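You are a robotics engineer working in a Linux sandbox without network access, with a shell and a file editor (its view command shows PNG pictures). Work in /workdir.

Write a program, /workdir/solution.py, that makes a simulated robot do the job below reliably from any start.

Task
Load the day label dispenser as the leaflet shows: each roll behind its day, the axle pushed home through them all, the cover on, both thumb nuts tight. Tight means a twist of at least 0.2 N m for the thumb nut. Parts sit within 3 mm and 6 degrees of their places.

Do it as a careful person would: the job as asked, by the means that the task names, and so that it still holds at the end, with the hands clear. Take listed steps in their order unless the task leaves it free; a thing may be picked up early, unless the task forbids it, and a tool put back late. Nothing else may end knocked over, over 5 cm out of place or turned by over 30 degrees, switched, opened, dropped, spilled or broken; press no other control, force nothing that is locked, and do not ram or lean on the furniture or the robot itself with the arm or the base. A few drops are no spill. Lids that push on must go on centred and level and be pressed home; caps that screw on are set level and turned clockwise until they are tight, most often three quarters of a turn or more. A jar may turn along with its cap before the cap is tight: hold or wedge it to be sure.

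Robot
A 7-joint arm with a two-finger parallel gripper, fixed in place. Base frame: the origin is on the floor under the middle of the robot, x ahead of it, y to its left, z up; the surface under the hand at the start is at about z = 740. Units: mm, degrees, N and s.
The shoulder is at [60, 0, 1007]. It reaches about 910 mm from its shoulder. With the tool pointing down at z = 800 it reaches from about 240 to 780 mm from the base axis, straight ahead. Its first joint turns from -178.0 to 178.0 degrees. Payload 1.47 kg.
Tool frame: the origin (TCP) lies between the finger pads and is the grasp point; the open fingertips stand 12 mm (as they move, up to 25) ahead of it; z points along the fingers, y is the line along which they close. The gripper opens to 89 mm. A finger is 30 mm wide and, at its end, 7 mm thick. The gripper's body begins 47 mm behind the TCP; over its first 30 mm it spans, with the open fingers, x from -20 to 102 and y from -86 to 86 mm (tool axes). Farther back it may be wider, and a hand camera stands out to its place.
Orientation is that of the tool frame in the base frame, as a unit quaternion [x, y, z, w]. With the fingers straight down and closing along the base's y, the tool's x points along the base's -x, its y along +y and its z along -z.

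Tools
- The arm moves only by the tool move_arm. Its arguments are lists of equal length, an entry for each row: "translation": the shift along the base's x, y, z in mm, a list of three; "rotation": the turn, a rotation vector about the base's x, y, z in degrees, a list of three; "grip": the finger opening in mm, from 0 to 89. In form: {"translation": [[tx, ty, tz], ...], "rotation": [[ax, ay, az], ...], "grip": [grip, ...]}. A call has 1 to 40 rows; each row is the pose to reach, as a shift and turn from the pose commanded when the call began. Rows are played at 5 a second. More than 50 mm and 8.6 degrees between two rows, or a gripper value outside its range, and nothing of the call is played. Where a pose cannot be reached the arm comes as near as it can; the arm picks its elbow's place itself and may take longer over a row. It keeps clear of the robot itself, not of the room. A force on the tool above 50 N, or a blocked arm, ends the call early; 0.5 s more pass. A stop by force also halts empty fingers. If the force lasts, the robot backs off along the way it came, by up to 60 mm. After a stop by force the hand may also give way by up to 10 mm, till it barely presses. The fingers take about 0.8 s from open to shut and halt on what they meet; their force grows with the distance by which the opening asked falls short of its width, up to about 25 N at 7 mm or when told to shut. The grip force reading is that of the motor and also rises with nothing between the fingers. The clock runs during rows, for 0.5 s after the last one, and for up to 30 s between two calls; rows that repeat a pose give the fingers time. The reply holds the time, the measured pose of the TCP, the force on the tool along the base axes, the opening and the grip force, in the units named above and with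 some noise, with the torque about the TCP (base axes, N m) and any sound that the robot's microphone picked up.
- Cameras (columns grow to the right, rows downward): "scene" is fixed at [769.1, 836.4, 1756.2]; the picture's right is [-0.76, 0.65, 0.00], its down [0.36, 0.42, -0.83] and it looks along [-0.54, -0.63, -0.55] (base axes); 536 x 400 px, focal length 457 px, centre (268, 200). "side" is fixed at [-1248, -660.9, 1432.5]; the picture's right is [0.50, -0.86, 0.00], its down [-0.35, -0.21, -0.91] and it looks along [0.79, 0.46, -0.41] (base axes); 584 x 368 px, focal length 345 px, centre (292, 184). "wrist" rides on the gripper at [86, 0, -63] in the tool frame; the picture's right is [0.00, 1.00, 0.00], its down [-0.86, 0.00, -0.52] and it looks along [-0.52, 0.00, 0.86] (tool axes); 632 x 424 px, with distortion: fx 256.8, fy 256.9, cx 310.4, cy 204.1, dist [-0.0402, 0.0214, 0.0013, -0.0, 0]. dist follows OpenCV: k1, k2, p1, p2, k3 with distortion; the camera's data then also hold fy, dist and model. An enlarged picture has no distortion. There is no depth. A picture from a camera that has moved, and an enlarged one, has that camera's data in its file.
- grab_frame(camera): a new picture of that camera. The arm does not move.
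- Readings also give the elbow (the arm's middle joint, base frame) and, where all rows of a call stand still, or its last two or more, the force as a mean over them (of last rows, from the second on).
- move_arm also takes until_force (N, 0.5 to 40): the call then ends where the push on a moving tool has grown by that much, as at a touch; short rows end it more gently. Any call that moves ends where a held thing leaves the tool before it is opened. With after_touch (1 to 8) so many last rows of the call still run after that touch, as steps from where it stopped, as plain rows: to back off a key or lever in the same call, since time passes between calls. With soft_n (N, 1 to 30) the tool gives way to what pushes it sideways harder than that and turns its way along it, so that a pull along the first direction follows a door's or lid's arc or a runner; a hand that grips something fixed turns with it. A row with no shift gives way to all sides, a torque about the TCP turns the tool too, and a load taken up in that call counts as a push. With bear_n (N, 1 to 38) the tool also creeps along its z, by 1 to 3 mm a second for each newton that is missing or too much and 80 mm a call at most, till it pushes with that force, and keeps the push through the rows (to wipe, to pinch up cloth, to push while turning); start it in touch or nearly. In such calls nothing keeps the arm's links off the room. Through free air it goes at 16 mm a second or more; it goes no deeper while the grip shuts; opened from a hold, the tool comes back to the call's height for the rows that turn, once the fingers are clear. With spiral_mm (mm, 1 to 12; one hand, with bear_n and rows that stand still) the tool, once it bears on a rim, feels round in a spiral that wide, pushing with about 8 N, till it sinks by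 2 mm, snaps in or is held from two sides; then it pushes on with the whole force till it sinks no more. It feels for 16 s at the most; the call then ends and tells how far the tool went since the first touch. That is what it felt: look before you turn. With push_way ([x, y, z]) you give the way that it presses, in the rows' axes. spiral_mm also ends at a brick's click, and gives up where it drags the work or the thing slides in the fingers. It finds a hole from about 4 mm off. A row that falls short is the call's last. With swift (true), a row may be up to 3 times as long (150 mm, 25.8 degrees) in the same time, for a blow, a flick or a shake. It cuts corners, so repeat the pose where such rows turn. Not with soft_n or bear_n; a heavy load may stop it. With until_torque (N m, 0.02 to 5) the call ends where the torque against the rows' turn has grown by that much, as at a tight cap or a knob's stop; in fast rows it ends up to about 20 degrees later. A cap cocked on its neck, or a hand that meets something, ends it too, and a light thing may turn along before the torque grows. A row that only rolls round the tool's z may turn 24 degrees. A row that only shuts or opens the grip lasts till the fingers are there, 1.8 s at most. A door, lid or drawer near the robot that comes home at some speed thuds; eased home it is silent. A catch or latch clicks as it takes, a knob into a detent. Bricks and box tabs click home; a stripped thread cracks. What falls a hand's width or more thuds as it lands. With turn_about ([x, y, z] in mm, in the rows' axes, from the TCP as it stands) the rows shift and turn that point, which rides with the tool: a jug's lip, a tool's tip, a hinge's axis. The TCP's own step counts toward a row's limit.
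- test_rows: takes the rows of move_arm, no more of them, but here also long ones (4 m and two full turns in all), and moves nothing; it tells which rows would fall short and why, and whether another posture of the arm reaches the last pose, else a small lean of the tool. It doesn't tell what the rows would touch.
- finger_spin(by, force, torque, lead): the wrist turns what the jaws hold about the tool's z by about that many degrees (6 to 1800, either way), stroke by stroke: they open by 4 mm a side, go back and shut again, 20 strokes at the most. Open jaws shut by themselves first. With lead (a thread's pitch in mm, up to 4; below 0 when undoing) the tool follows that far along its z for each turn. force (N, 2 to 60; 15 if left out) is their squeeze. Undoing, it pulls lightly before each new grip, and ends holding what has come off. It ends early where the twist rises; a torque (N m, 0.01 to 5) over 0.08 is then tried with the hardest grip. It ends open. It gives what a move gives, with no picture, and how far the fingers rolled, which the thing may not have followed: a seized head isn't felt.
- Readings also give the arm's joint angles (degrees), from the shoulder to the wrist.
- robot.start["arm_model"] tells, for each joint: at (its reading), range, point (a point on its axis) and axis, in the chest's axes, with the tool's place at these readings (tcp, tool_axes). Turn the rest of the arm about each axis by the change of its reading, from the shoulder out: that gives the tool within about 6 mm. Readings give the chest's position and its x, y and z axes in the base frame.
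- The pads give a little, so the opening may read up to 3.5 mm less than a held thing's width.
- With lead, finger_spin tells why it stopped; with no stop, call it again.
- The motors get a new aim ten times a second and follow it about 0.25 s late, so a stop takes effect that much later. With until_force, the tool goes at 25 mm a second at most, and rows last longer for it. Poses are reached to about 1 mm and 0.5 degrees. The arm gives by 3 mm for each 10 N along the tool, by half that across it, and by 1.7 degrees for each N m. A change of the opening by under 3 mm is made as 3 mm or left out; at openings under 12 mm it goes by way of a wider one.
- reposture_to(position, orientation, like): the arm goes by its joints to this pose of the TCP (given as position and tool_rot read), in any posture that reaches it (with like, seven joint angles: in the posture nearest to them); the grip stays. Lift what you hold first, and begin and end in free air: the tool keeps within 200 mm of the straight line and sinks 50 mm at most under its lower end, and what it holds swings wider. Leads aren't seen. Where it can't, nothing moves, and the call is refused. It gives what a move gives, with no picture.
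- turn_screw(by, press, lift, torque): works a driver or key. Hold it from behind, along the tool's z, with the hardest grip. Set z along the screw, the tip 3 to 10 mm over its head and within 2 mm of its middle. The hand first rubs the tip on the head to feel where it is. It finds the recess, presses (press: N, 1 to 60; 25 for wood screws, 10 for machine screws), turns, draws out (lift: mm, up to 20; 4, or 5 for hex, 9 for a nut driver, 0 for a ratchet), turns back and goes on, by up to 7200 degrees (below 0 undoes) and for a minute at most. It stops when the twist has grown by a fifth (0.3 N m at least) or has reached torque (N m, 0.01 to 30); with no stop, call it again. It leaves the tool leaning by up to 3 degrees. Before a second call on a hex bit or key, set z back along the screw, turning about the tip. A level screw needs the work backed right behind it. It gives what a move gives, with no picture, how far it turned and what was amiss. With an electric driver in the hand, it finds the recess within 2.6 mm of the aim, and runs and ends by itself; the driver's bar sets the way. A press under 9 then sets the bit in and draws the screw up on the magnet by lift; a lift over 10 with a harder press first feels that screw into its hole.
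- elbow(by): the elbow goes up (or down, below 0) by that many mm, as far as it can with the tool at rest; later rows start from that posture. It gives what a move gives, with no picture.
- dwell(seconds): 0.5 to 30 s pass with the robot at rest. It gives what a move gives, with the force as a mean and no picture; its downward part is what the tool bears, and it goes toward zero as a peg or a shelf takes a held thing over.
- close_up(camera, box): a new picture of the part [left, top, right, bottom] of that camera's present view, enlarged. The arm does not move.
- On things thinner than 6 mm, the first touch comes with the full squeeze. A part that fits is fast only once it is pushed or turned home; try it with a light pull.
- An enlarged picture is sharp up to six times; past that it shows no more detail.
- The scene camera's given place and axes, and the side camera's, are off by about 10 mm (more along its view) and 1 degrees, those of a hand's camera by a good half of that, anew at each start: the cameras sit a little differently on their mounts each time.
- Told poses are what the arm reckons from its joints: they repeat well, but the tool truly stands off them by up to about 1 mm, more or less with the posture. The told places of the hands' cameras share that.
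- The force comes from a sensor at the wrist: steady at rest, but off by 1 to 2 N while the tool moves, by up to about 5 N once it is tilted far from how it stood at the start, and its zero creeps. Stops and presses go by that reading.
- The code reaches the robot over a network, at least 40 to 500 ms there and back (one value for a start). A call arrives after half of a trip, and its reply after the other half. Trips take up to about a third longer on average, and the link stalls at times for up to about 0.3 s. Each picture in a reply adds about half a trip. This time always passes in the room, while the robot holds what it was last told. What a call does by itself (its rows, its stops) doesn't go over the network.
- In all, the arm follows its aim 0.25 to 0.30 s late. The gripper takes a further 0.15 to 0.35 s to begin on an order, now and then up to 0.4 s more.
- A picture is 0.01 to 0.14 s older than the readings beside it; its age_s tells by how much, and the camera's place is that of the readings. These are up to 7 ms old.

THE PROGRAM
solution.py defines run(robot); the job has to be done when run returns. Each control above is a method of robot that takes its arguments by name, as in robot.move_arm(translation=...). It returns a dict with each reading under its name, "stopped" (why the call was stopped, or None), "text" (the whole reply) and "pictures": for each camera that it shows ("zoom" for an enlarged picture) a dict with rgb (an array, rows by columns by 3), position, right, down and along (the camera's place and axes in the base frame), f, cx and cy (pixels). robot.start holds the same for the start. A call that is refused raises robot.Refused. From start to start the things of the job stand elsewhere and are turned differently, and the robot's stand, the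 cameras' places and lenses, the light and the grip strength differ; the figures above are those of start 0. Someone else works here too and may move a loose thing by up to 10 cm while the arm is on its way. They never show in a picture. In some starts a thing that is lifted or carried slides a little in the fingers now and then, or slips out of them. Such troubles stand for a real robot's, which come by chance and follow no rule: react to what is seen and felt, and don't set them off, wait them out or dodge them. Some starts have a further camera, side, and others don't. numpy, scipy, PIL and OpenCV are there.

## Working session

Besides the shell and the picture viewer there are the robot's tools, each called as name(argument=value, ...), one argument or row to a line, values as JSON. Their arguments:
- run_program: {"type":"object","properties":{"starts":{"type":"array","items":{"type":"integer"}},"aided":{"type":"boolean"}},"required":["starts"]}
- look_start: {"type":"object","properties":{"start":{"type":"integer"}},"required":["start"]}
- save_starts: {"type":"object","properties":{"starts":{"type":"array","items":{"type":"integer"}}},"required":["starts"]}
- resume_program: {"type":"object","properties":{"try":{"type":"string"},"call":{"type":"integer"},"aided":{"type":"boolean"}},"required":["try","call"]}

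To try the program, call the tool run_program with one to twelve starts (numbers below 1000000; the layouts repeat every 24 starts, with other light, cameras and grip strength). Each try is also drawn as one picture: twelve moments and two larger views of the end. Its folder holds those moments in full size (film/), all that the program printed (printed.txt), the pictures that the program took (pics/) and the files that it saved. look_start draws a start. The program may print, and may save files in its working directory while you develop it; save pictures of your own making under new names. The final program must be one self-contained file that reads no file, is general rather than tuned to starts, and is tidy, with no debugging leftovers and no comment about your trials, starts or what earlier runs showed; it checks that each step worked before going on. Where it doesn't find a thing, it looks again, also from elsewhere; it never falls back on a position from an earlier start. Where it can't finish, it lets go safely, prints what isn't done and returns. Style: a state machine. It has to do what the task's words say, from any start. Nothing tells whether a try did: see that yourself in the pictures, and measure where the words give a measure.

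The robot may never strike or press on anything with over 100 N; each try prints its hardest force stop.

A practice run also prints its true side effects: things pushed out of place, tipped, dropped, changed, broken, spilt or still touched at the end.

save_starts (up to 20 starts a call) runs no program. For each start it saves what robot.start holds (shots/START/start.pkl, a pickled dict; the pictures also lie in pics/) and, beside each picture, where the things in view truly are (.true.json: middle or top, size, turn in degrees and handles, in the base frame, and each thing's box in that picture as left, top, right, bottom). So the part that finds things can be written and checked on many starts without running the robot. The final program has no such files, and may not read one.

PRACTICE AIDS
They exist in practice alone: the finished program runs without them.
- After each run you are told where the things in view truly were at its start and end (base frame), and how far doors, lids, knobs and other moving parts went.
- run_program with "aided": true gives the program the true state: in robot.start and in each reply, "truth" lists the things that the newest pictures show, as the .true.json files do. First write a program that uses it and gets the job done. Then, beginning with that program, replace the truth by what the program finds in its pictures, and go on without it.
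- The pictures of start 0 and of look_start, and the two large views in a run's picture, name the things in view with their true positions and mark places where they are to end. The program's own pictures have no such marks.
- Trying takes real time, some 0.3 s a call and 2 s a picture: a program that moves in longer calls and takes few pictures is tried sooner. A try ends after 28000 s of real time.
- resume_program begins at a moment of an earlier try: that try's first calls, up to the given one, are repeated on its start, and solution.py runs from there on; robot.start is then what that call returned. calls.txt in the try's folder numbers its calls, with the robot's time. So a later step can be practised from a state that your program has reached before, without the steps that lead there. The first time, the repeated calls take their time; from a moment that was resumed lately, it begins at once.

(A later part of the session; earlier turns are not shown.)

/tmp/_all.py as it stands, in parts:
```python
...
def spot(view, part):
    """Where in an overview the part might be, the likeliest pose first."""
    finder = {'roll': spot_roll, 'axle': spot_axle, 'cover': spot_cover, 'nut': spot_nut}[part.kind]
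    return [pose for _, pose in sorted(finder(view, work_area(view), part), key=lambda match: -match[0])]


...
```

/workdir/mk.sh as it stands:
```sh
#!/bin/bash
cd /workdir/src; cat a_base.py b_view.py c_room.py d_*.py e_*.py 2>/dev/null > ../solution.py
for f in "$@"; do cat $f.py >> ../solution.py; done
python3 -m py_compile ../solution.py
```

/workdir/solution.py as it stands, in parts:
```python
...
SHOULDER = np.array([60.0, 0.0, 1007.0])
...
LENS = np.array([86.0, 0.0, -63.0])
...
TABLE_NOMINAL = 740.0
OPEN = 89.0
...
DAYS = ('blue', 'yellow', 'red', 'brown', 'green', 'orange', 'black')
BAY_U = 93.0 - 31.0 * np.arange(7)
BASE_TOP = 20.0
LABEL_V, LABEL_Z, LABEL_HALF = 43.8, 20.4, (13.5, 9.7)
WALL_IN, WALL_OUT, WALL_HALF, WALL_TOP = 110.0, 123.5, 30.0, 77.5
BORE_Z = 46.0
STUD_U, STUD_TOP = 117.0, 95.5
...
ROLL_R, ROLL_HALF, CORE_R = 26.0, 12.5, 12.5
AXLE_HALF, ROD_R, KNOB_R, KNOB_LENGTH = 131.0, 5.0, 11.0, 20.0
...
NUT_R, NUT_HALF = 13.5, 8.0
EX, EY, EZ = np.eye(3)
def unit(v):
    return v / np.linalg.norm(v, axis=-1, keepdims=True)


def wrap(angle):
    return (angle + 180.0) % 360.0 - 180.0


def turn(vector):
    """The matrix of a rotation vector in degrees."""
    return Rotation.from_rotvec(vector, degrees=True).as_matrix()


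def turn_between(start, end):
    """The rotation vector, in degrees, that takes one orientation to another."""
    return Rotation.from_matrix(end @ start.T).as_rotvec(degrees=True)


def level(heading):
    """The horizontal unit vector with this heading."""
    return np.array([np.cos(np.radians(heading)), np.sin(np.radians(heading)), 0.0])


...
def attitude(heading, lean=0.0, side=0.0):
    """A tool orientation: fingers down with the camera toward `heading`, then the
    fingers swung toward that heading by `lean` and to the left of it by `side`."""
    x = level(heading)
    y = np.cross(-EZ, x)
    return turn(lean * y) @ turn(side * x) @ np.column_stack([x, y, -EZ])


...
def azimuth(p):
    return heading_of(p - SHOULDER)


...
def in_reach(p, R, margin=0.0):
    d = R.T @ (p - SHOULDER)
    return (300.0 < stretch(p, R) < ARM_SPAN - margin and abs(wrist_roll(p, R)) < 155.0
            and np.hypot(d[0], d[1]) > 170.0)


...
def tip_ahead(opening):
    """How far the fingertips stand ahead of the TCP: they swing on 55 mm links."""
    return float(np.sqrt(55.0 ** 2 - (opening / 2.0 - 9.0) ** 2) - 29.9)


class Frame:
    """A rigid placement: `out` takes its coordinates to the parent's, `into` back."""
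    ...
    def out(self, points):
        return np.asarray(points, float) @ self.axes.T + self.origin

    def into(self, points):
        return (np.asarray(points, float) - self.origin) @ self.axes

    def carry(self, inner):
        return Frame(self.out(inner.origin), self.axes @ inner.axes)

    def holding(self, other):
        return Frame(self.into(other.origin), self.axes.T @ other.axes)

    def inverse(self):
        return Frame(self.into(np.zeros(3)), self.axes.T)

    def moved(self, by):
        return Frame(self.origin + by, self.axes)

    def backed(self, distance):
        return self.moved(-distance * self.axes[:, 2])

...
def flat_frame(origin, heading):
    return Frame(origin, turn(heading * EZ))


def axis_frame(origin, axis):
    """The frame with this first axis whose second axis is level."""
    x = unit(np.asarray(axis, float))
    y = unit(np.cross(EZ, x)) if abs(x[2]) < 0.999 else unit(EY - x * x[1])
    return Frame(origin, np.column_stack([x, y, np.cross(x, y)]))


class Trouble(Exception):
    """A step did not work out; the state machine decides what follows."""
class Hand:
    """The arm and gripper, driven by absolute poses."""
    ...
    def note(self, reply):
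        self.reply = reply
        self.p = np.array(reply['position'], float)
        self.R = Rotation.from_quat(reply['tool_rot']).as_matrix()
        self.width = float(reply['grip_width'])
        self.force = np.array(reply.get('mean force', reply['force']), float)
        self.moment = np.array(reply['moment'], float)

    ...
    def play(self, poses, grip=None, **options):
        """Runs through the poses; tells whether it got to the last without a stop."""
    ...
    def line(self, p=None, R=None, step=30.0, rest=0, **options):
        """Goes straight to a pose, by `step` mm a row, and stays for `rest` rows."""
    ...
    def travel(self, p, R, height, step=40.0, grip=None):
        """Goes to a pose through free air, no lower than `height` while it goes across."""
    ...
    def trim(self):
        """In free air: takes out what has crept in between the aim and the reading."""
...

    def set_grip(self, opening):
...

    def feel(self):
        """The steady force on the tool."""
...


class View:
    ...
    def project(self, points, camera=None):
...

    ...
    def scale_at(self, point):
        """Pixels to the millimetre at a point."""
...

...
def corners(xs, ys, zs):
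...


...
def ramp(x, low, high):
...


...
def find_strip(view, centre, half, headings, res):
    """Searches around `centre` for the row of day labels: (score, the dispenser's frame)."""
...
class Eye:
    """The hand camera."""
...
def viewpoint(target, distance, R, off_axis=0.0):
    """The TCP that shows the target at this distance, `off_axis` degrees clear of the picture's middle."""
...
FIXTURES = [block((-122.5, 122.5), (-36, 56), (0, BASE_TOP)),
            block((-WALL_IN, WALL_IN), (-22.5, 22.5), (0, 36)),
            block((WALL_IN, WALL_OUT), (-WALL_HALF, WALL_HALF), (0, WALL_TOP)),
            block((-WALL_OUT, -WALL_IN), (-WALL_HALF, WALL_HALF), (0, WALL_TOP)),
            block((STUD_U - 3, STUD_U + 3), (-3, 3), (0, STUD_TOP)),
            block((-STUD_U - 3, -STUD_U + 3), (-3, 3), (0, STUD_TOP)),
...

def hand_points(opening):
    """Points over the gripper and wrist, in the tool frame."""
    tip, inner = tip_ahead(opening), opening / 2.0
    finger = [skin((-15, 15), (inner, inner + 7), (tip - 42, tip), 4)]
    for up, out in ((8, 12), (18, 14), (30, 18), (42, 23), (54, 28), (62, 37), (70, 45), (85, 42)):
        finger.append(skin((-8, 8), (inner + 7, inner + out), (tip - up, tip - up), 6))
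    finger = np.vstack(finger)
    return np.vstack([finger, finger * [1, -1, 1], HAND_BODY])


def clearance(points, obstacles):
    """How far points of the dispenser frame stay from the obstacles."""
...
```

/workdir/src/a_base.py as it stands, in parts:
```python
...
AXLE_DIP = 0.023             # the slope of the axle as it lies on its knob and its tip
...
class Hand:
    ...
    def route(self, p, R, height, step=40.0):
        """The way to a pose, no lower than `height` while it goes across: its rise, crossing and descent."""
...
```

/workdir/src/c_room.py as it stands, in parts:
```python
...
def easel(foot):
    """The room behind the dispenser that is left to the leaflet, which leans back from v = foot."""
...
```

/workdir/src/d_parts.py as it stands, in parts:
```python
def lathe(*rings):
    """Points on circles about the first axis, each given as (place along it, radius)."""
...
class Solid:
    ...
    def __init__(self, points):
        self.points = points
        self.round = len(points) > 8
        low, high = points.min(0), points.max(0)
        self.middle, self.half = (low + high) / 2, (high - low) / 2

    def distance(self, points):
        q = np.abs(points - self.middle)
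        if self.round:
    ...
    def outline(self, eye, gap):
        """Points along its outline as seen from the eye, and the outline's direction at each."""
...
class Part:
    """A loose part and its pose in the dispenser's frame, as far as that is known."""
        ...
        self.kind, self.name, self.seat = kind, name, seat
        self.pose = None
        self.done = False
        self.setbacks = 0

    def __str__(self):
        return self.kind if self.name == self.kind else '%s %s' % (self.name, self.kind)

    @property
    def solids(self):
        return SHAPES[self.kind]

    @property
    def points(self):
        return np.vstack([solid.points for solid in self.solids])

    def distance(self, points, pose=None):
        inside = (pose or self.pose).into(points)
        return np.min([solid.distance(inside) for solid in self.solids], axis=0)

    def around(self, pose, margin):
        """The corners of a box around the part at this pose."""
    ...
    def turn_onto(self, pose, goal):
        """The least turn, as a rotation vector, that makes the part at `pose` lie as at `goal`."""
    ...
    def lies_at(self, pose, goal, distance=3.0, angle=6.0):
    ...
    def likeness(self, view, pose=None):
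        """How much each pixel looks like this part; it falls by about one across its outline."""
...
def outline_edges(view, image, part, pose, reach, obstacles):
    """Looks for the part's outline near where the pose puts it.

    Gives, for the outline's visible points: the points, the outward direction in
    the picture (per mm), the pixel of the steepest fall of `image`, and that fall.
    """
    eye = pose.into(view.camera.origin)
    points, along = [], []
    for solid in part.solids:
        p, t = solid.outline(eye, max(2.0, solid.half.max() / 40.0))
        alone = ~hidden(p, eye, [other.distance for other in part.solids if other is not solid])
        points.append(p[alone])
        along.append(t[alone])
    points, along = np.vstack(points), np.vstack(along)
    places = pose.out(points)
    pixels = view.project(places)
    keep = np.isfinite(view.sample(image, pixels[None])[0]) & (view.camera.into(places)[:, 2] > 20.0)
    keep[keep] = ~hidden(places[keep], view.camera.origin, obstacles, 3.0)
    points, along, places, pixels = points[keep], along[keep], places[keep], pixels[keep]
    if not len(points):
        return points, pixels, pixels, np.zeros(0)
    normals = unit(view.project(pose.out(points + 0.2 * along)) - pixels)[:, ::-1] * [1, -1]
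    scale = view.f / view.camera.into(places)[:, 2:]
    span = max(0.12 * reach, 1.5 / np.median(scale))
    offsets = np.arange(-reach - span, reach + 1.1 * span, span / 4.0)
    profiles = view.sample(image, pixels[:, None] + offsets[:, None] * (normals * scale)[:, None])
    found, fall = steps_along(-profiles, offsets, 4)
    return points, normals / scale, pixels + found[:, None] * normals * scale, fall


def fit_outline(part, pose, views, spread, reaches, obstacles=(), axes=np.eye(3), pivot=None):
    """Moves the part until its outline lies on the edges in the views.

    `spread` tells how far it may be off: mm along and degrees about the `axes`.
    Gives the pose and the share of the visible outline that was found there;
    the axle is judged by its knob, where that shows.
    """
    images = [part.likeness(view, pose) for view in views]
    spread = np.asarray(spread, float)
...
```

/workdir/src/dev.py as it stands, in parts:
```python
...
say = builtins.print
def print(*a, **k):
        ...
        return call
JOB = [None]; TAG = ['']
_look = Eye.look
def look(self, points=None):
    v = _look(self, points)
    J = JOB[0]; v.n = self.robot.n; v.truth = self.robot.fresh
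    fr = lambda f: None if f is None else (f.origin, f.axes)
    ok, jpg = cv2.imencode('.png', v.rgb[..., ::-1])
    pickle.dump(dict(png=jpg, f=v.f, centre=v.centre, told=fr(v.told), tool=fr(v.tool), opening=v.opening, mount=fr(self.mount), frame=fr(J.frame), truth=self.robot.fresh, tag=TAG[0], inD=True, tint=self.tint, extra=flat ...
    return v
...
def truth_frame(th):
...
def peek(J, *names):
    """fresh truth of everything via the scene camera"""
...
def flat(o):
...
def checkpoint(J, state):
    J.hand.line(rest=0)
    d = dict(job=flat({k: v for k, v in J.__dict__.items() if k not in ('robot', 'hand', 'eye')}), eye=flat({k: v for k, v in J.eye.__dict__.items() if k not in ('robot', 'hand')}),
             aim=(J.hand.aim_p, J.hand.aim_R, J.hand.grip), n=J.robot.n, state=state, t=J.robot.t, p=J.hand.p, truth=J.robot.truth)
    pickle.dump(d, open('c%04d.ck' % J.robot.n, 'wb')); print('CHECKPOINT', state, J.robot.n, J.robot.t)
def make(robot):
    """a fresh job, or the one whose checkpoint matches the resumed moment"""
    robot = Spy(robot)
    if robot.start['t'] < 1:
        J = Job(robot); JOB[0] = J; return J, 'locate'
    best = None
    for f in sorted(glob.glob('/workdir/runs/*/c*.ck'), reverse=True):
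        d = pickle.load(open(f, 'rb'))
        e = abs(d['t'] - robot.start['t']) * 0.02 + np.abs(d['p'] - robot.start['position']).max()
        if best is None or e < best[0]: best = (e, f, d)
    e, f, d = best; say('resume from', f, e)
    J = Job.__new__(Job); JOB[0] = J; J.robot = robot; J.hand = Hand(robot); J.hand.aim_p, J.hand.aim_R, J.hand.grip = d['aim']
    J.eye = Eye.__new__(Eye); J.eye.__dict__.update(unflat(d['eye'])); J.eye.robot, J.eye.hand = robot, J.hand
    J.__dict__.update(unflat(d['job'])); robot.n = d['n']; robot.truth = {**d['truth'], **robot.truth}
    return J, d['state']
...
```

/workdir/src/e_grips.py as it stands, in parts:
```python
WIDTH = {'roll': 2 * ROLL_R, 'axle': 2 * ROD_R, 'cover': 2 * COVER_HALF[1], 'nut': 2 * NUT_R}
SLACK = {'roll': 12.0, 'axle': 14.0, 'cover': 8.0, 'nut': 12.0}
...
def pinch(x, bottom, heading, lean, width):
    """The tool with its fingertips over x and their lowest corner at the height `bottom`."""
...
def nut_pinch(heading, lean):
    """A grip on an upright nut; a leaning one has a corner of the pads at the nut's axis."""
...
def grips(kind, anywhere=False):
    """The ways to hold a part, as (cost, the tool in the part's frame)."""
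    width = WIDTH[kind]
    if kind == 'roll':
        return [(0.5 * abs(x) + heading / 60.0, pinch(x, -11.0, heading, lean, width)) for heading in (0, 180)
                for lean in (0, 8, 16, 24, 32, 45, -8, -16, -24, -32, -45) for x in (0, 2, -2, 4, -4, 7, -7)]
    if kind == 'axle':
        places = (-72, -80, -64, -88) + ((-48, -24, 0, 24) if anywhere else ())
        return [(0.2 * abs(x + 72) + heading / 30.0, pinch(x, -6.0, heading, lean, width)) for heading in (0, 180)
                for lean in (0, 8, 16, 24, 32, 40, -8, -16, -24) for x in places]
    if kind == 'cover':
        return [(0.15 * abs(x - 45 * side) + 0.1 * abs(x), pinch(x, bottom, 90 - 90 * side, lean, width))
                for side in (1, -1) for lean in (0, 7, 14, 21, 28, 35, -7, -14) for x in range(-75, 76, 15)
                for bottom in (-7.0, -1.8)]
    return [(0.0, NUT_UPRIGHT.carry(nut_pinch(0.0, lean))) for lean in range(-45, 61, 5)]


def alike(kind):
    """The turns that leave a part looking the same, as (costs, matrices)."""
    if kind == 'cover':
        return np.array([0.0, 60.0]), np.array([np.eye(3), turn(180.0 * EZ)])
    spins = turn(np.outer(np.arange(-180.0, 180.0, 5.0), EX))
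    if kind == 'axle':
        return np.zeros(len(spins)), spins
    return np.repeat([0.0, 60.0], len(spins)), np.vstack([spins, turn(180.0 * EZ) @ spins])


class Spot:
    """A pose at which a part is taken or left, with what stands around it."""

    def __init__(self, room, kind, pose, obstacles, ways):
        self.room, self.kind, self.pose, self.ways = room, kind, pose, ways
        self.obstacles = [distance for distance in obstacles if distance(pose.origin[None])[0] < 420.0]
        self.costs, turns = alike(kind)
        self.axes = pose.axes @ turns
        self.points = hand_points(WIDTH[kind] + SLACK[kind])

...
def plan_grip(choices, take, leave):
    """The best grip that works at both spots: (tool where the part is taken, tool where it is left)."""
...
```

```bash
cd /workdir && python3 - <<'E'
s=open('src/d_parts.py').read()
old=s[s.index("def fit_outline"):]
new='''def fit_outline(part, pose, view, spread, reaches, obstacles=(), axes=np.eye(3), pivot=None):
    """Moves the part until its outline lies on the edges in the view.

    `spread` tells how far it may be off: mm along and degrees about the `axes`.
    Gives the pose and the share of the visible outline that was found there;
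    the axle is judged by its knob, where that shows.
    """
    image = part.likeness(view, pose)
    pivot = pose.origin if pivot is None else pivot
    pixel = 1.0 / view.scale_at(pivot)
    spread = np.append(spread, 0.05 + 0.3 * pixel)      # the last unknown is how much blur swells the outline

    def placed(x):
        spin = turn(axes @ x[3:6])
        return Frame(pivot + axes @ x[:3] + spin @ (pose.origin - pivot), spin @ pose.axes)

    def gaps(x):
        return ((view.project(placed(x).out(points)) - pixels) * normals).sum(1) + x[6]

    x = np.zeros(7)
    for reach in reaches:
        reach = max(reach, 2.0 * pixel)
        points, normals, pixels, fall = outline_edges(view, image, part, placed(x), reach, obstacles)
        if len(fall) < 12:
            return pose, 0.0
        slack = 0.1 + 0.2 * reach
        weight = ramp(fall, 0.03, 0.3)
        for _ in range(3):
            root = np.sqrt(weight / (1.0 + (gaps(x) / slack) ** 2)) / max(slack, 0.5)
            x = least_squares(lambda x: np.append(root * gaps(x), x / spread), x, max_nfev=3).x
    found = (fall > 0.08) & (np.abs(gaps(x)) < max(0.7, 1.2 * pixel))
    knob = points[:, 0] < KNOB_LENGTH - AXLE_HALF + 0.01
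    return placed(x), float(np.mean(found[knob] if part.kind == 'axle' and knob.sum() > 10 else found))
'''
s=s.replace(old,new)
s=s.replace("p, t = solid.outline(eye, max(2.0, solid.half.max() / 40.0))","p, t = solid.outline(eye, max(1.5, solid.half.max() / 40.0))")
open('src/d_parts.py','w').write(s)

s=open('src/e_grips.py').read()
s=s.replace('''        places = (-72, -80, -64, -88) + ((-48, -24, 0, 24) if anywhere else ())
        return [(0.2 * abs(x + 72) + heading / 30.0, pinch(x, -6.0, heading, lean, width)) for heading in (0, 180)
                for lean in (0, 8, 16, 24, 32, 40, -8, -16, -24) for x in places]''',
'''        places, middle = ((-70, -48, -24, 0, 24, 48), -24) if anywhere else ((-72, -80, -64, -88, -93, -50), -72)
        return [(0.2 * abs(x - middle) + heading / 30.0, pinch(x, -6.0, heading, lean, width)) for heading in (0, 180)
                for lean in (0, 8, 16, 24, 32, 40, 48, 56, -8, -16, -24) for x in places
                if x - 0.4 * abs(lean) > KNOB_LENGTH - AXLE_HALF + 17.5]''')
s=s.replace('''def alike(kind):''','''def knob_grips():
    """The ways to hold the axle's knob that keep the fingers off the wall when it is home."""
    return [(0.0, pinch(KNOB_LENGTH - AXLE_HALF - 18.0, -12.0, heading, lean * (1 - heading / 90), 2 * KNOB_R))
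            for heading in (0, 180) for lean in (0, 10, 20, 30)]


def alike(kind):''')
s=s.replace("def __init__(self, room, kind, pose, obstacles, ways):\n        self.room, self.kind, self.pose, self.ways = room, kind, pose, ways",
"def __init__(self, room, kind, pose, obstacles, ways, opening):\n        self.room, self.pose, self.ways = room, pose, ways")
s=s.replace("hand_points(WIDTH[kind] + SLACK[kind])","hand_points(opening)")
s=s.replace('''    """A pose at which a part is taken or left, with what stands around it."""''','''    """A pose at which a part is taken or left, with the ways in and out and what stands around it."""''')
open('src/e_grips.py','w').write(s)
E
cat > src/e_job.py <<'E'


SEAT_AXLE = axis_frame([AXLE_HALF - KNOB_LENGTH - WALL_OUT, 0.0, BORE_Z], EX)
AXLE_AT_BORE = -WALL_OUT - AXLE_HALF       # the axle's middle when its tip is at the wall
AXLE_BORNE = -96.0                         # from here on the dispenser bears it without the hand
COVER_Z, NUT_Z, NUT_START_Z, THREAD_PITCH = 81.0, 92.0, 98.0, 1.0
WAIT = {'roll': 84.0, 'axle': 40.0, 'cover': 26.0, 'nut': 18.0}
LIFT = 60.0
TIGHT, SNUG = 0.27, 0.22                   # N m: the twist to aim for, and the least to accept

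STATIONS = [(-280, 40), (-50, 170), (30, -70), (-300, 230), (170, 170), (-430, -30), (190, -60), (-80, 320)]
STANDS = {
    'roll': [axis_frame([u, v, 30.0], EX) for u in (-210, -250, -290, -330, -370) for v in (35, -51)],
    'axle': [axis_frame([u, v, 8.0], level(heading) - AXLE_DIP * EZ) for u in (-60, -140, 0) for v in (170, 220)
             for heading in (0, 180, 30, 150, -30, -150, 60, 120, -60, -120)],
    'cover': [flat_frame([0.0, -101.0, 15.0], 0.0)] + [flat_frame([u, 180.0, 3.0], 0.0) for u in (-60, 0)],
    'nut': [axis_frame([u, v, NUT_HALF], EZ) for u in (-150, -90, -210) for v in (160, 220)],
}
MOST_SETBACKS = 6


def ring(radius, count=6):
    return [radius * level(360.0 * k / count) for k in range(count)]


class Job:
    """The state machine: each state is a method that returns the next state's name."""

    def __init__(self, robot):
        self.robot = robot
        self.hand = Hand(robot)
        self.eye = Eye(robot, self.hand)
        self.frame = None
        self.axle = Part('axle', 'axle', SEAT_AXLE)
        self.cover = Part('cover', 'cover', flat_frame(COVER_Z * EZ, 0.0))
        self.parts = ([Part('roll', day, axis_frame([u, 0.0, BORE_Z], EX)) for day, u in zip(DAYS, BAY_U)]
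                      + [self.axle, self.cover]
                      + [Part('nut', end, axis_frame([u, 0.0, NUT_Z], EZ)) for end, u in (('MON', STUD_U), ('SUN', -STUD_U))])
        self.part = None        # the part that is being fitted
        self.held = None        # its pose in the tool frame while the hand holds it
        self.target = None      # the pose in which the hand is to leave it

    # Moving, in the dispenser's frame.

    @property
    def tool(self):
        return self.frame.holding(self.hand.frame)

    @property
    def aim(self):
        return self.frame.holding(Frame(self.hand.aim_p, self.hand.aim_R))

    def reaches(self, tool, margin=0.0):
        pose = self.frame.carry(tool)
        return in_reach(pose.origin, pose.axes, margin)

    def obstacles(self, but=None):
        """Distance functions for the fixtures and for all parts whose places are known."""
        foot = -150.0
        if self.cover.pose is not None:
            foot = min(foot, self.cover.pose.out(self.cover.points)[:, 1].min() - 18.0)
        return FIXTURES + [easel(foot)] + [part.distance for part in self.parts if part.pose is not None and part is not but]

    def to(self, tool, **options):
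        """Goes straight to a tool pose; tells whether it got there."""
        pose = self.frame.carry(tool)
        arrived = self.hand.line(pose.origin, pose.axes, **options)
        self.check_hold()
        return arrived

    def move(self, tool, **options):
        """Goes straight to a tool pose where nothing should be in the way."""
        if not self.to(tool, **options):
            raise Trouble('the hand was stopped: %s' % (self.hand.reply['stopped'] or 'out of reach'))

    def touch(self, tool, force, step):
        """Goes toward a tool pose until something firm is in the way; gives the distance left."""
        for _ in range(4):
            start = self.aim.origin
            if self.to(tool, step=step, until_force=force):
                return 0.0
            if np.linalg.norm(self.aim.origin - start) < 2.0:
                break
            step = min(step, 1.0)
        return float(np.linalg.norm(tool.origin - self.aim.origin))

    def go(self, tool, grip=None, lowest=140.0):
        """Travels to a tool pose, just high enough for the hand and what it holds to pass over everything."""
        pose = self.frame.carry(tool)
        points = hand_points(max(self.hand.grip, grip or 0.0))[::4]
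        if self.held is not None:
            points = np.vstack([points, self.held.out(self.part.skin)])
        obstacles = self.obstacles(self.part if self.held is not None else None)
        for height in lowest + np.arange(0.0, 150.0, 25.0):
            legs = self.hand.route(pose.origin, pose.axes, self.frame.origin[2] + height)
            swept = np.vstack([Frame(p, R).out(points) for p, R in legs[0][-1:] + legs[1]])
            if clearance(self.frame.into(swept), obstacles) > 16.0:
                break
        self.hand.travel(legs, grip)
        self.check_hold()

    def check_hold(self):
        if self.held is not None and self.hand.width < self.hand.grip + 2.5:
            raise Trouble('the %s has left the fingers' % self.part)

    def vantage(self, target, distance, sight=-EZ, heading=None, off_axis=12.0):
        """A safe tool pose that shows the target, as nearly along `sight` as can be."""
        outward = azimuth(self.frame.out(target)) - self.frame.heading
        sight = unit(np.asarray(sight, float))
        wanted, weight = (self.tool.heading, 0.08) if heading is None else (heading, 0.5)
        options = []
        for roll in range(-135, 136, 15):
            for lean in range(-10, 61, 10):
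                for side in (-20, -10, 0, 10, 20):
                    R = attitude(outward + roll, lean, side)
                    tool = Frame(viewpoint(target, distance, R, off_axis), R)
                    if self.reaches(tool, 3.0):
                        off = np.degrees(np.arccos(np.clip(unit(target - tool.out(LENS)) @ sight, -1, 1)))
                        options.append((off + weight * abs(wrap(outward + roll - wanted)) + 0.2 * abs(side), tool))
        for _, tool in sorted(options, key=lambda option: option[0]):
            if tool.origin[2] > 105.0 and clearance(tool.out(hand_points(OPEN)), self.obstacles()) > 25.0:
                return tool
        raise Trouble('no place from which to look')

    # Looking at parts.

    def measure(self, part, guess, spread, reach, axes=np.eye(3), pivot=None, shown=None):
        """Fits the part to an enlarged picture of where it should be: (pose, share of its outline found)."""
        view = self.eye.look(part.around(guess, reach + 5.0) if shown is None else shown)
        reaches = [reach / 2 ** k for k in range(5) if reach / 2 ** k >= 1.0]
        if pivot is None and part.kind == 'axle':
            pivot = guess.out(part.solids[0].middle)
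        return fit_outline(part, guess, view, spread, reaches + [1.0], self.obstacles(part), axes, pivot)

    def confirm(self, part, guess):
        """Enlarges a likely place in an overview: the part's pose if it is there."""
        others = [other.distance for other in self.parts if other.pose is not None and other is not part]
        if clearance(guess.origin[None], FIXTURES[:4] + others) < 0.0:
            return None
        shown = guess.out(corners((-150, -70), (-25, 25), (0,))) if part.kind == 'axle' else None
        spread = {'axle': (10, 10, 0.5, 0.01, 0.1, 0.3), 'cover': (10, 10, 1, 1, 2, 4)}.get(part.kind, (10, 10, 1, 2, 2, 8))
        pose, share = self.measure(part, guess, spread, 8.0, shown=shown)
        if share > 0.75 and clearance(pose.out(part.skin), FIXTURES[:4]) > -6.0:
            return pose
        return None

    def look_in_hand(self):
        """Measures how the part lies between the fingers now."""
        part, tool = self.part, self.tool
        pivot = tool.out(EZ * (tip_ahead(self.hand.width) - 6.0))
        for reach in (4.0, 12.0):
            pose, share = self.measure(part, tool.carry(self.held), (reach, 0.3, reach, 0.3, 2 * reach, 0.3), reach, tool.axes, pivot)
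            if share > 0.6:
                self.held = tool.holding(pose)
                return
        raise Trouble('the %s is not seen in the fingers' % part)

    def tool_for(self, goal):
        """The tool pose that brings the held part to the goal with the least turn from the planned one."""
        rough = Frame(goal.origin, self.target.axes @ self.held.axes)
        exact = Frame(goal.origin, turn(self.part.turn_onto(rough, goal)) @ rough.axes)
        return exact.carry(self.held.inverse())

    # States: getting one's bearings.

    def locate(self):
        """Finds the day strip, first from where the hand stands, then from above."""
        hand = self.hand
        everywhere = np.arange(0.0, 360.0, 5.0)

        def search():
            view = self.eye.look()
            return find_strip(view, np.append(view.camera.origin[:2], TABLE_NOMINAL), 600.0, everywhere, 4.0)

        score, guess = search()
        first = azimuth(guess.origin if score > 0.12 else hand.p)
        radius = np.linalg.norm((guess.origin - SHOULDER)[:2]) if score > 0.35 else 560.0
        for offset in (0, 35, -35, 70, -70, 105, -105):
            p = SHOULDER + np.clip(radius - 80.0, 420.0, 600.0) * level(first + offset)
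            p[2] = TABLE_NOMINAL + 345.0
            hand.travel(hand.route(p, attitude(first + offset, 25.0), p[2]), OPEN)
            score, guess = search()
            if score > 0.45:
                view = self.eye.look(guess.out(corners((-170, 170), (-10, 100), (BASE_TOP,))))
                score, frame = find_strip(view, guess.origin, 170.0, guess.heading + np.arange(-6, 7), 1.5)
                if score > 0.5:
                    self.frame = frame
                    return 'calibrate'
        raise Trouble('the dispenser was not found')

    def calibrate(self):
        """Views the day strip from all round, for the camera's mount and the dispenser's frame."""
        strip = np.array([0.0, LABEL_V, BASE_TOP])
        outward = wrap(azimuth(self.frame.origin) - self.frame.heading)
        views, guesses = [], []
        for roll, distance, sight, off_axis in ((0, 230, (0, -0.1, -1), 5), (60, 330, (0.5, 0, -1), 18),
                                                (130, 210, (0, -0.6, -1), 0), (90, 220, (-0.4, -0.1, -1), 12),
                                                (0, 320, (0, 0.2, -1), 22), (-60, 210, (0.3, -0.5, -1), 10),
                                                (-130, 300, (0, -0.3, -1), 5), (-90, 220, (0, 0.1, -1), 15)):
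            self.go(self.vantage(strip, distance, sight, outward + roll, off_axis), lowest=220.0)
            view = self.eye.look(self.frame.out(corners((-120, 120), (25, 63), (BASE_TOP,))))
            score, guess = find_strip(view, self.frame.out(strip * [1, 1, 0]), 125.0,
                                      self.frame.heading + np.arange(-3, 3.1, 0.5), 1.0)
            if score > 0.2 and np.linalg.norm(guess.origin - self.frame.origin) < 25.0:
                views.append(view)
                guesses.append(guess)
        if len(views) < 5:
            raise Trouble('the day strip was not seen from enough sides')
        mount, frame, error, count = calibrate(views, guesses)
        if error > 0.25 or count < 300:
            raise Trouble('the views of the day strip do not agree')
        self.eye.mount, self.eye.within, self.frame = mount, frame, frame
        return 'choose'

    def choose(self):
        """Picks the next part in the leaflet's order."""
        waiting = [part for part in self.parts if not part.done]
        if not waiting:
            return 'inspect'
        self.part = waiting[0]
        return 'survey' if self.part.pose is None else 'take'

    def survey(self):
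        """Looks over the table, station by station, for all parts whose places are not known."""
        for number, (u, v) in enumerate(STATIONS):
            missing = [part for part in self.parts if part.pose is None]
            if not missing or (number >= 3 and self.part not in missing):
                break
            self.go(self.vantage(np.array([u, v, 0.0]), 400.0, off_axis=10.0), OPEN, lowest=200.0)
            self.eye.tint = None
            view = self.eye.look()
            self.eye.tint = view.white
            for part in missing:
                for guess in spot(view, part)[:5]:
                    part.pose = self.confirm(part, guess)
                    if part.pose is not None:
                        break
        if self.part.pose is None:
            raise Trouble('the %s was not found' % self.part)
        return 'take'

    # States: handling.

    def plan(self, part):
        """How to take the part and where to: (tool at the part, tool at the goal, the next state)."""
        kind, obstacles = part.kind, self.obstacles(part)

        def place(pose, *ways):
            return Spot(self.frame, kind, pose, obstacles, list(ways), WIDTH[kind] + SLACK[kind])

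        start, up = place(part.pose, LIFT * EZ), WAIT[kind] * EZ
        if kind == 'axle':
            back = (AXLE_AT_BORE - 12.0 - AXLE_BORNE) * EX
            seat = place(axis_frame([AXLE_BORNE, 0.0, BORE_Z], EX), up, back, back + up)
        else:
            seat = place(part.seat, up, up + 10.0 * EZ)
        way = plan_grip(grips(kind), start, seat)
        if way is not None:
            return way + ('fit_' + kind,)
        for stand in STANDS[kind]:
            if clearance(stand.out(part.skin), obstacles[len(FIXTURES):]) > 15.0 and not part.lies_at(part.pose, stand, 15.0, 20.0):
                aside = place(stand, LIFT * EZ)
                way = plan_grip(grips(kind, anywhere=True), start, aside)
                if way is not None and plan_grip(grips(kind), aside, seat) is not None:
                    return way + ('set_aside',)
        raise Trouble('the %s cannot be reached where it lies' % part)

    def take(self):
        """Measures the part from close above, grips it and lifts it."""
        part, width = self.part, WIDTH[self.part.kind]
        for _ in range(3):
            tool, _, _ = self.plan(part)
            hover = tool.backed(75.0)
            self.go(hover if self.reaches(hover) else tool.moved(LIFT * EZ), min(width + 30.0, OPEN))
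            spread = {'axle': (8, 8, 0.5, 0.01, 0.1, 2), 'cover': (8, 8, 1.5, 1, 2, 3)}.get(part.kind, (8, 8, 2, 2, 2, 5))
            pose, share = self.measure(part, part.pose, spread, 8.0)
            if share < 0.65:
                raise Trouble('the %s is no longer where it was' % part)
            part.pose = pose
            better, self.target, then = self.plan(part)
            if np.linalg.norm(turn_between(tool.axes, better.axes)) < 25.0 and np.linalg.norm(tool.origin - better.origin) < 25.0:
                break
        else:
            raise Trouble('the %s does not stay in place' % part)
        self.close_on(better, width, width + SLACK[part.kind])
        self.move(self.aim.moved(LIFT * EZ), step=10.0, until_force=15.0)
        return then

    def close_on(self, tool, width, opening):
        """Comes down on the part along the fingers and closes them on it."""
        self.move(tool.backed(55.0), step=15.0, rest=2, grip=opening)
        if self.touch(tool, 5.0, 4.0) > 2.0:
            raise Trouble('the fingers met something beside the %s' % self.part)
        self.hand.set_grip(width - 8.0)
        if abs(self.hand.width - width + 0.5) > 3.0:
            raise Trouble('the fingers did not close on the %s' % self.part)
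        held = self.aim.holding(self.part.pose)
        self.held = Frame(held.origin - EY * held.origin[1], held.axes) if self.part.kind in ('roll', 'nut') else self.squared(held)

    def squared(self, held):
        """A long part's pose in the tool frame once the flat pads have centred and aligned it."""
        along = held.axes[:, 0]
        axes = turn(np.degrees(np.cross(along, unit(along * [1, 0, 1])))) @ held.axes
        return Frame(held.origin * [1, 0, 1], axes)

    def let_go(self, rise=LIFT):
        """Opens the fingers just enough and draws them up."""
        self.part.pose, self.held = self.tool.carry(self.held), None
        self.hand.set_grip(self.hand.width + SLACK[self.part.kind])
        self.move(self.aim.moved(rise * EZ), step=10.0, until_force=10.0)

    def lower_onto(self, goal, force, slack, shifts):
        """Brings the held part down on its goal, trying the shifts in turn until it sinks to within `slack`."""
        up = WAIT[self.part.kind] * EZ
        self.go(self.tool_for(goal).moved(up))
        for shift in shifts:
            self.look_in_hand()
            tool = self.tool_for(goal.moved(shift))
            if not (self.reaches(tool, -6.0) and self.reaches(tool.moved(up), -6.0)):
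                raise Trouble('the %s has turned too far in the fingers' % self.part)
            self.move(tool.moved(up), step=5.0, rest=1)
            self.hand.trim()
            if self.touch(tool.moved((slack + 2.0) * EZ), force, 2.5) < 1.0:
                self.to(tool.moved(-3.0 * EZ), step=1.0, until_force=force)
                if self.tool.origin[2] - tool.origin[2] < slack:
                    return
            self.move(tool.moved(up), step=8.0, rest=1)
        raise Trouble('the %s did not go down into its place' % self.part)

    def check_seated(self, part, spread):
        """Looks whether the part sits in its place."""
        for reach in (3.0, 10.0):
            pose, share = self.measure(part, part.seat, spread, reach)
            if share > 0.6:
                part.pose = pose
                if not part.lies_at(pose, part.seat):
                    raise Trouble('the %s does not sit right' % part)
                part.done = True
                return
        raise Trouble('the %s is not seen in its place' % part)

    def set_aside(self):
        """Puts the part down where it can be taken again in a better grip."""
        goal = self.target.carry(self.held)
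        goal = min(STANDS[self.part.kind], key=lambda stand: np.linalg.norm(stand.origin - goal.origin)
                   + np.linalg.norm(self.part.turn_onto(goal, stand)))
        self.lower_onto(goal, 3.0, 8.0, [np.zeros(3)])
        self.let_go()
        return 'take'

    def fit_roll(self):
        self.lower_onto(self.part.seat, 3.0, 3.0, [k * EX for k in (0.0, 1.5, -1.5)])
        self.let_go(70.0)
        self.check_seated(self.part, (3, 3, 1, 0.1, 4, 4))
        return 'choose'

    def fit_axle(self):
        """Feels for the bore with the axle's tip and slides the axle in until the fingers near the wall."""
        def at(u, v=0.0, z=0.0):
            return self.tool_for(axis_frame([u, v, BORE_Z + z], EX))

        before = AXLE_AT_BORE - 12.0
        self.go(at(before, z=WAIT['axle']))
        self.move(at(before), step=10.0, rest=1)
        self.hand.trim()
        nominal = self.held
        self.look_in_hand()
        self.held = nominal
        for v, z in [(0, 0), (0, 3), (0, -3), (0, 6), (0, -6), (3, 0), (-3, 0), (0, 9), (0, -9), (0, 12), (0, -12)]:
            self.move(at(before, v, z), step=3.0)
            if self.touch(at(AXLE_AT_BORE + 14.0, v, z), 3.0, 1.5) < 1.0:
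                break
            self.move(at(before, v, z), step=4.0)
        else:
            raise Trouble('the axle did not find the bore')
        grip_at = self.held.inverse().origin * [1, 0, 0]
        self.held = self.held.carry(Frame(grip_at, turn(np.degrees(z / (AXLE_HALF - grip_at[0])) * (self.held.axes.T @ (self.aim.axes.T @ EY))))
                                    .carry(Frame(-grip_at, np.eye(3))))
        points, depth = hand_points(WIDTH['axle'] + SLACK['axle']), AXLE_BORNE
        while depth < -45.0 and clearance(at(depth + 1.0).out(points), self.obstacles(self.axle)) > 3.0:
            depth += 1.0
        self.move(at(AXLE_AT_BORE + 14.0), step=1.0, until_force=10.0)
        if self.touch(at(depth), 6.0, 5.0) > depth - AXLE_BORNE + 1.0:
            raise Trouble('the axle is blocked inside the dispenser')
        self.let_go()
        return 'push_axle'

    def push_axle(self):
        """Takes the axle by its knob, levels it and pushes it into the far bore."""
        axle, opening = self.axle, 2 * KNOB_R + SLACK['axle']
        bore = np.array([-STUD_U, 0.0, BORE_Z - 0.7])
        dip = (bore[2] - BORE_Z + CORE_R - ROD_R) / (axle.pose.origin[0] + AXLE_HALF - bore[0])
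        guess = axis_frame(bore + (axle.pose.origin[0] - bore[0]) * (EX - dip * EZ), EX - dip * EZ)

        def plan(pose):
            ends = [Spot(self.frame, 'axle', p, self.obstacles(axle), [LIFT * EZ], opening) for p in (pose, axle.seat)]
            way = plan_grip(knob_grips(), *ends)
            if way is None:
                raise Trouble('the knob of the axle cannot be reached')
            return way

        self.go(plan(guess)[0].backed(70.0), 60.0)
        axle.pose, share = self.measure(axle, guess, (8, 0.3, 0.3, 0.01, 0.5, 1), 8.0, pivot=bore,
                                        shown=guess.out(corners((-150, -70), (-25, 25), (0,))))
        if share < 0.6:
            raise Trouble('the knob of the axle is not seen at the bore')
        tool, self.target = plan(axle.pose)
        self.close_on(tool, 2 * KNOB_R, opening)
        home, start = axle.seat.origin[0], axle.pose.origin[0]
        for rise in (0.0, 0.7, -0.7, 1.4, -1.4, 2.1, 2.8):
            along = unit(EX + np.radians(rise) * EZ)

            def at(u):
                return self.tool_for(axis_frame(bore - 0.3 * EZ + (u - bore[0]) * along, along))

            self.move(at(min(start, home - 16.0)), step=1.0, rest=1, until_force=15.0)
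            self.touch(at(home - 14.0), 6.0, 3.0)
            start = home
            if self.touch(at(home + 4.0), 6.0, 1.0) < 7.0:
                break
        else:
            raise Trouble('the axle did not enter the far bore')
        self.move(self.aim.moved(-1.5 * EX), step=1.0)
        self.let_go(70.0)
        self.check_seated(axle, (3, 0.3, 0.3, 0.01, 0.1, 0.1))
        return 'choose'

    def fit_cover(self):
        self.lower_onto(self.cover.seat, 2.5, 3.0, [np.zeros(3)] + ring(2.2))
        self.let_go(70.0)
        self.check_seated(self.cover, (3, 3, 2, 1, 2, 2))
        return 'choose'

    def fit_nut(self):
        self.lower_onto(self.part.seat.moved((NUT_START_Z - NUT_Z) * EZ), 3.0, 2.5, [np.zeros(3)] + ring(2.0))
        return 'tighten'

    def strokes(self, nut):
        """The lean and the first and last heading for turning a nut clockwise as far as the arm can at a time."""
        outward = azimuth(self.frame.out(nut.seat.origin)) - self.frame.heading
        points, obstacles = hand_points(WIDTH['nut'] + SLACK['nut'])[::2], self.obstacles(nut)
        for lean in range(0, 61, 5):
            def fits(roll):
                tools = [nut_pinch(outward + roll, lean).moved(nut.seat.origin + z * EZ) for z in (0.0, 20.0)]
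                return all(self.reaches(tool, 2.0) for tool in tools) and clearance(tools[0].out(points), obstacles) > 1.0

            if fits(0):
                first, last = (next((roll - step for roll in range(step, 25 * step, step) if not fits(roll)), 24 * step)
                               for step in (5, -5))
                if first - last >= 70:
                    return lean, outward + first, outward + last
        raise Trouble('the %s cannot be turned from here' % nut)

    def tighten(self):
        """Runs the nut down its stud, stroke by stroke, until it holds the twist."""
        nut, hand, width = self.part, self.hand, WIDTH['nut']
        lean, first, last = self.strokes(nut)
        if self.held is not None:
            self.let_go(20.0)
        turned = 0.0

        def at(heading):
            z = max(NUT_START_Z - THREAD_PITCH * turned / 360.0, NUT_Z) - NUT_Z
            return nut_pinch(heading, lean).moved(nut.seat.origin + z * EZ)

        def sweep(start, end, pace, **options):
            poses = [self.frame.carry(at(heading)) for heading in np.linspace(start, end, int(np.ceil(abs(end - start) / pace)) + 1)[1:]]
            return hand.play([(pose.origin, pose.axes) for pose in poses], **options)

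        def twist():
            return (hand.moment + np.cross(hand.p - self.frame.out(nut.seat.origin), hand.force))[2]

        self.go(at(first).moved(20.0 * EZ), width + SLACK['nut'], lowest=0.0)
        if self.touch(at(first), 5.0, 3.0) > 2.0:
            raise Trouble('the fingers met something beside the %s' % nut)
        snug = False
        while turned < 3600.0:
            zero = twist()
            hand.set_grip(width - 8.0)
            if abs(hand.width - width + 0.5) > 3.0:
                raise Trouble('the %s is not on its stud' % nut)
            heading = first
            if snug:
                twists = [0.0]
                while heading > max(last, first - 60.0) and min(twists[-2:]) < TIGHT:
                    sweep(heading, heading - 2.0, 1.0)
                    hand.feel()
                    heading -= 2.0
                    twists.append(twist() - zero)
                print('twists', np.round(twists, 2))
                if sorted(twists)[-2] >= SNUG:
                    break
                snug = False
            elif sweep(first, last, 8.0, until_torque=0.12):
                heading = last
            else:
                heading, snug = last + (self.tool.heading - last + 30.0) % 360.0 - 30.0, True
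            turned += first - heading
            hand.set_grip(width + SLACK['nut'])
            sweep(heading, first, 8.0)
            hand.line(rest=2)
        else:
            raise Trouble('the %s does not come tight' % nut)
        hand.set_grip(width + SLACK['nut'])
        self.move(self.aim.moved(LIFT * EZ), step=10.0, until_force=10.0)
        self.check_seated(nut, (1, 1, 5, 0.1, 0.1, 0.1))
        return 'choose'

    def inspect(self):
        self.go(self.vantage(np.array([0.0, 0.0, 60.0]), 330.0), OPEN, lowest=200.0)
        self.eye.look(corners((-160, 160), (-60, 60), (0, 100)))
        return 'done'

    def recover(self):
        """After a setback: frees the hand, draws it up and forgets where the part was."""
        part, hand = self.part, self.hand
        if self.held is not None and hand.width > hand.grip + 2.5:
            self.held = None
        self.held = None
        hand.line(hand.aim_p + LIFT * EZ, step=10.0, until_force=10.0)
        part.pose = None
        return 'choose'
E
python3 - <<'E'
s=open('/workdir/src/d_parts.py').read()
s=s.replace('''    def distance(self, points, pose=None):''','''    @property
    def skin(self):
        """Points all over it, a few mm apart."""
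        return np.vstack([solid.skin for solid in self.solids])

    def distance(self, points, pose=None):''')
s=s.replace('''        self.middle, self.half = (low + high) / 2, (high - low) / 2
''','''        self.middle, self.half = (low + high) / 2, (high - low) / 2
        along = np.linspace(low[0], high[0], int(self.half[0] / 4.0) + 2)
        self.skin = lathe(*[(x, self.half[1]) for x in along])[::5] if self.round else skin(*zip(low, high), 10.0)
''')
open('/workdir/src/d_parts.py','w').write(s)
E
cat > src/m.py <<'E'
_measure = Job.measure
def measure(self, part, guess, *a, **k):
    TAG[0] = '%s %s' % (STATE[0], part)
    EXTRA[0] = flat(dict(kind=part.kind, name=part.name, guess=guess, a=list(a), k=k))
    pose, share = _measure(self, part, guess, *a, **k)
    key = {'roll': part.name + ' label', 'axle': 'axle', 'cover': 'cover', 'nut': 'thumb'}[part.kind]
    T = [t for t in self.robot.fresh or [] if key in t['name']]
    s = ''
    if T:
        t = min(T, key=lambda t: np.linalg.norm(self.frame.into(t['centre']) - pose.origin))
        s = 'err %s true yaw %.1f tilt %s' % ((pose.origin - self.frame.into(t['centre'])).round(1), wrap(t['yaw'] - self.frame.heading), t['tilt'])
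    print('  MEASURE w%04d' % self.robot.n, part, 'q %.2f' % share, pose.origin.round(1), 'moved', (pose.origin - guess.origin).round(1), part.turn_onto(guess, pose).round(1), 'h %.1f z %.1f' % (pose.heading, np.degrees(np.arcsin(pose.axes[2, 0]))), s)
    TAG[0] = STATE[0]; EXTRA[0] = None
    return pose, share
Job.measure = measure
STATE = ['']
def run(robot):
    J, state = make(robot); robot = J.robot; troubles = 0
    while state != 'done':
        STATE[0] = TAG[0] = state
        robot.verbose = state not in ('locate', 'calibrate', 'survey')
        if state in ('take', 'push_axle', 'tighten', 'survey'): checkpoint(J, state)
        print('STATE', state, J.part, 't=%.0f' % robot.t)
        try:
            last, state = state, getattr(J, state)()
            if last == 'calibrate' and robot.truth:
                T = truth_frame(robot.truth)
                print('frame', T.into(J.frame.origin), wrap(J.frame.heading - T.heading))
        except Trouble as e:
            troubles += 1
            print('TROUBLE', state, J.part, e); say('TROUBLE n=%d' % robot.n, state, J.part, e)
            peek(J, '')
            if troubles >= MAXT or J.part is None: break
            state = 'recover'
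    say('end', state, 'calls', robot.n, 't', robot.t, [str(p) for p in J.parts if not p.done])
    peek(J, '')
MAXT = 1
E
python3 - <<'E'
s=open('/workdir/src/dev.py').read()
s=s.replace("JOB = [None]; TAG = ['']","JOB = [None]; TAG = ['']; EXTRA = [None]").replace("extra=flat(getattr(J, 'parts', None))","extra=EXTRA[0], parts=flat(J.parts), within=fr(self.within)")
s=s.replace('''d = dict(job=flat({k: v for k, v in J.__dict__.items() if k not in ('robot', 'hand', 'eye')}),''','''d = dict(ip=J.parts.index(J.part) if J.part else None, job=flat({k: v for k, v in J.__dict__.items() if k not in ('robot', 'hand', 'eye')}),''')
s=s.replace("robot.n = d['n'];","J.axle, J.cover = J.parts[7:9]; J.part = J.parts[d['ip']] if d['ip'] is not None else None; robot.n = d['n'];")
s=s.replace("    J.hand.line(rest=0)\n","    J.hand.note(J.robot.move_arm(translation=[[0, 0, 0]], rotation=[[0, 0, 0]], grip=[J.hand.grip]))\n")
open('/workdir/src/dev.py','w').write(s)
E
./mk.sh dev m && python3 -c "
import solution" && rm -f log.txt; python3 -m pyflakes solution.py 2>/dev/null | head
```

```text
(no output)
```

run_program(
  starts=[1],
  aided=true,
)

```text
start 1: the program ran to its end; ended at 125 s after 74 calls; force stops 0; side effects: dl mon is still touched; picture: runs/021_start1/film.png
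truly, at the start (base frame, mm): blue label roll middle [570.0, -343.0, 770.0], turned 0.0 degrees; yellow label roll middle [656.0, -259.0, 770.0], turned 0.0 degrees; red label roll middle [570.0, -399.0, 770.0], turned 0.0 degrees; brown label roll middle [570.0, -231.0, 770.0], turned 0.0 degrees; green label roll middle [656.0, -371.0, 770.0], turned 0.0 degrees; orange label roll middle [570.0, -287.0, 770.0], turned 0.0 degrees; black label roll middle [656.0, -315.0, 770.0], turned 0.0 degrees; axle rod middle [421.0, -94.0, 748.0], turned 22.0 degrees; clear cover middle [691.0, 57.0, 755.0], turned -79.0 degrees; thumb nut middle [473.0, -265.0, 748.0], turned -72.0 degrees; thumb nut middle [380.0, -232.0, 748.0], turned -95.0 degrees
truly, at the end (base frame, mm): blue label roll middle [604.0, 68.0, 870.0], turned -35.0 degrees; yellow label roll middle [656.0, -259.0, 770.0], turned 0.0 degrees; red label roll middle [570.0, -399.0, 770.0], turned 0.0 degrees; brown label roll middle [570.0, -231.0, 770.0], turned 0.0 degrees; green label roll middle [656.0, -371.0, 770.0], turned 0.0 degrees; orange label roll middle [570.0, -287.0, 770.0], turned 0.0 degrees; black label roll middle [656.0, -315.0, 770.0], turned 0.0 degrees; axle rod middle [421.0, -94.0, 748.0], turned 22.0 degrees; clear cover middle [691.0, 57.0, 755.0], turned -79.0 degrees; thumb nut middle [473.0, -265.0, 748.0], turned -72.0 degrees; thumb nut middle [380.0, -232.0, 748.0], turned -95.0 degrees; spacer sleeve middle [650.0, 340.0, 752.0], turned -90.0 degrees; bearing ring middle [550.0, 340.0, 745.0], turned -90.0 degrees; day label leaflet middle [895.0, -69.0, 873.0], turned -94.0 degrees; spindle nut middle [750.0, 340.0, 749.0], turned -90.0 degrees
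TROUBLE n=72 fit_roll blue roll the blue roll did not go down into its place
end fit_roll calls 73 t 124.5 ['blue roll', 'yellow roll', 'red roll', 'brown roll', 'green roll', 'orange roll', 'black roll', 'axle', 'cover', 'MON nut', 'SUN nut']
```

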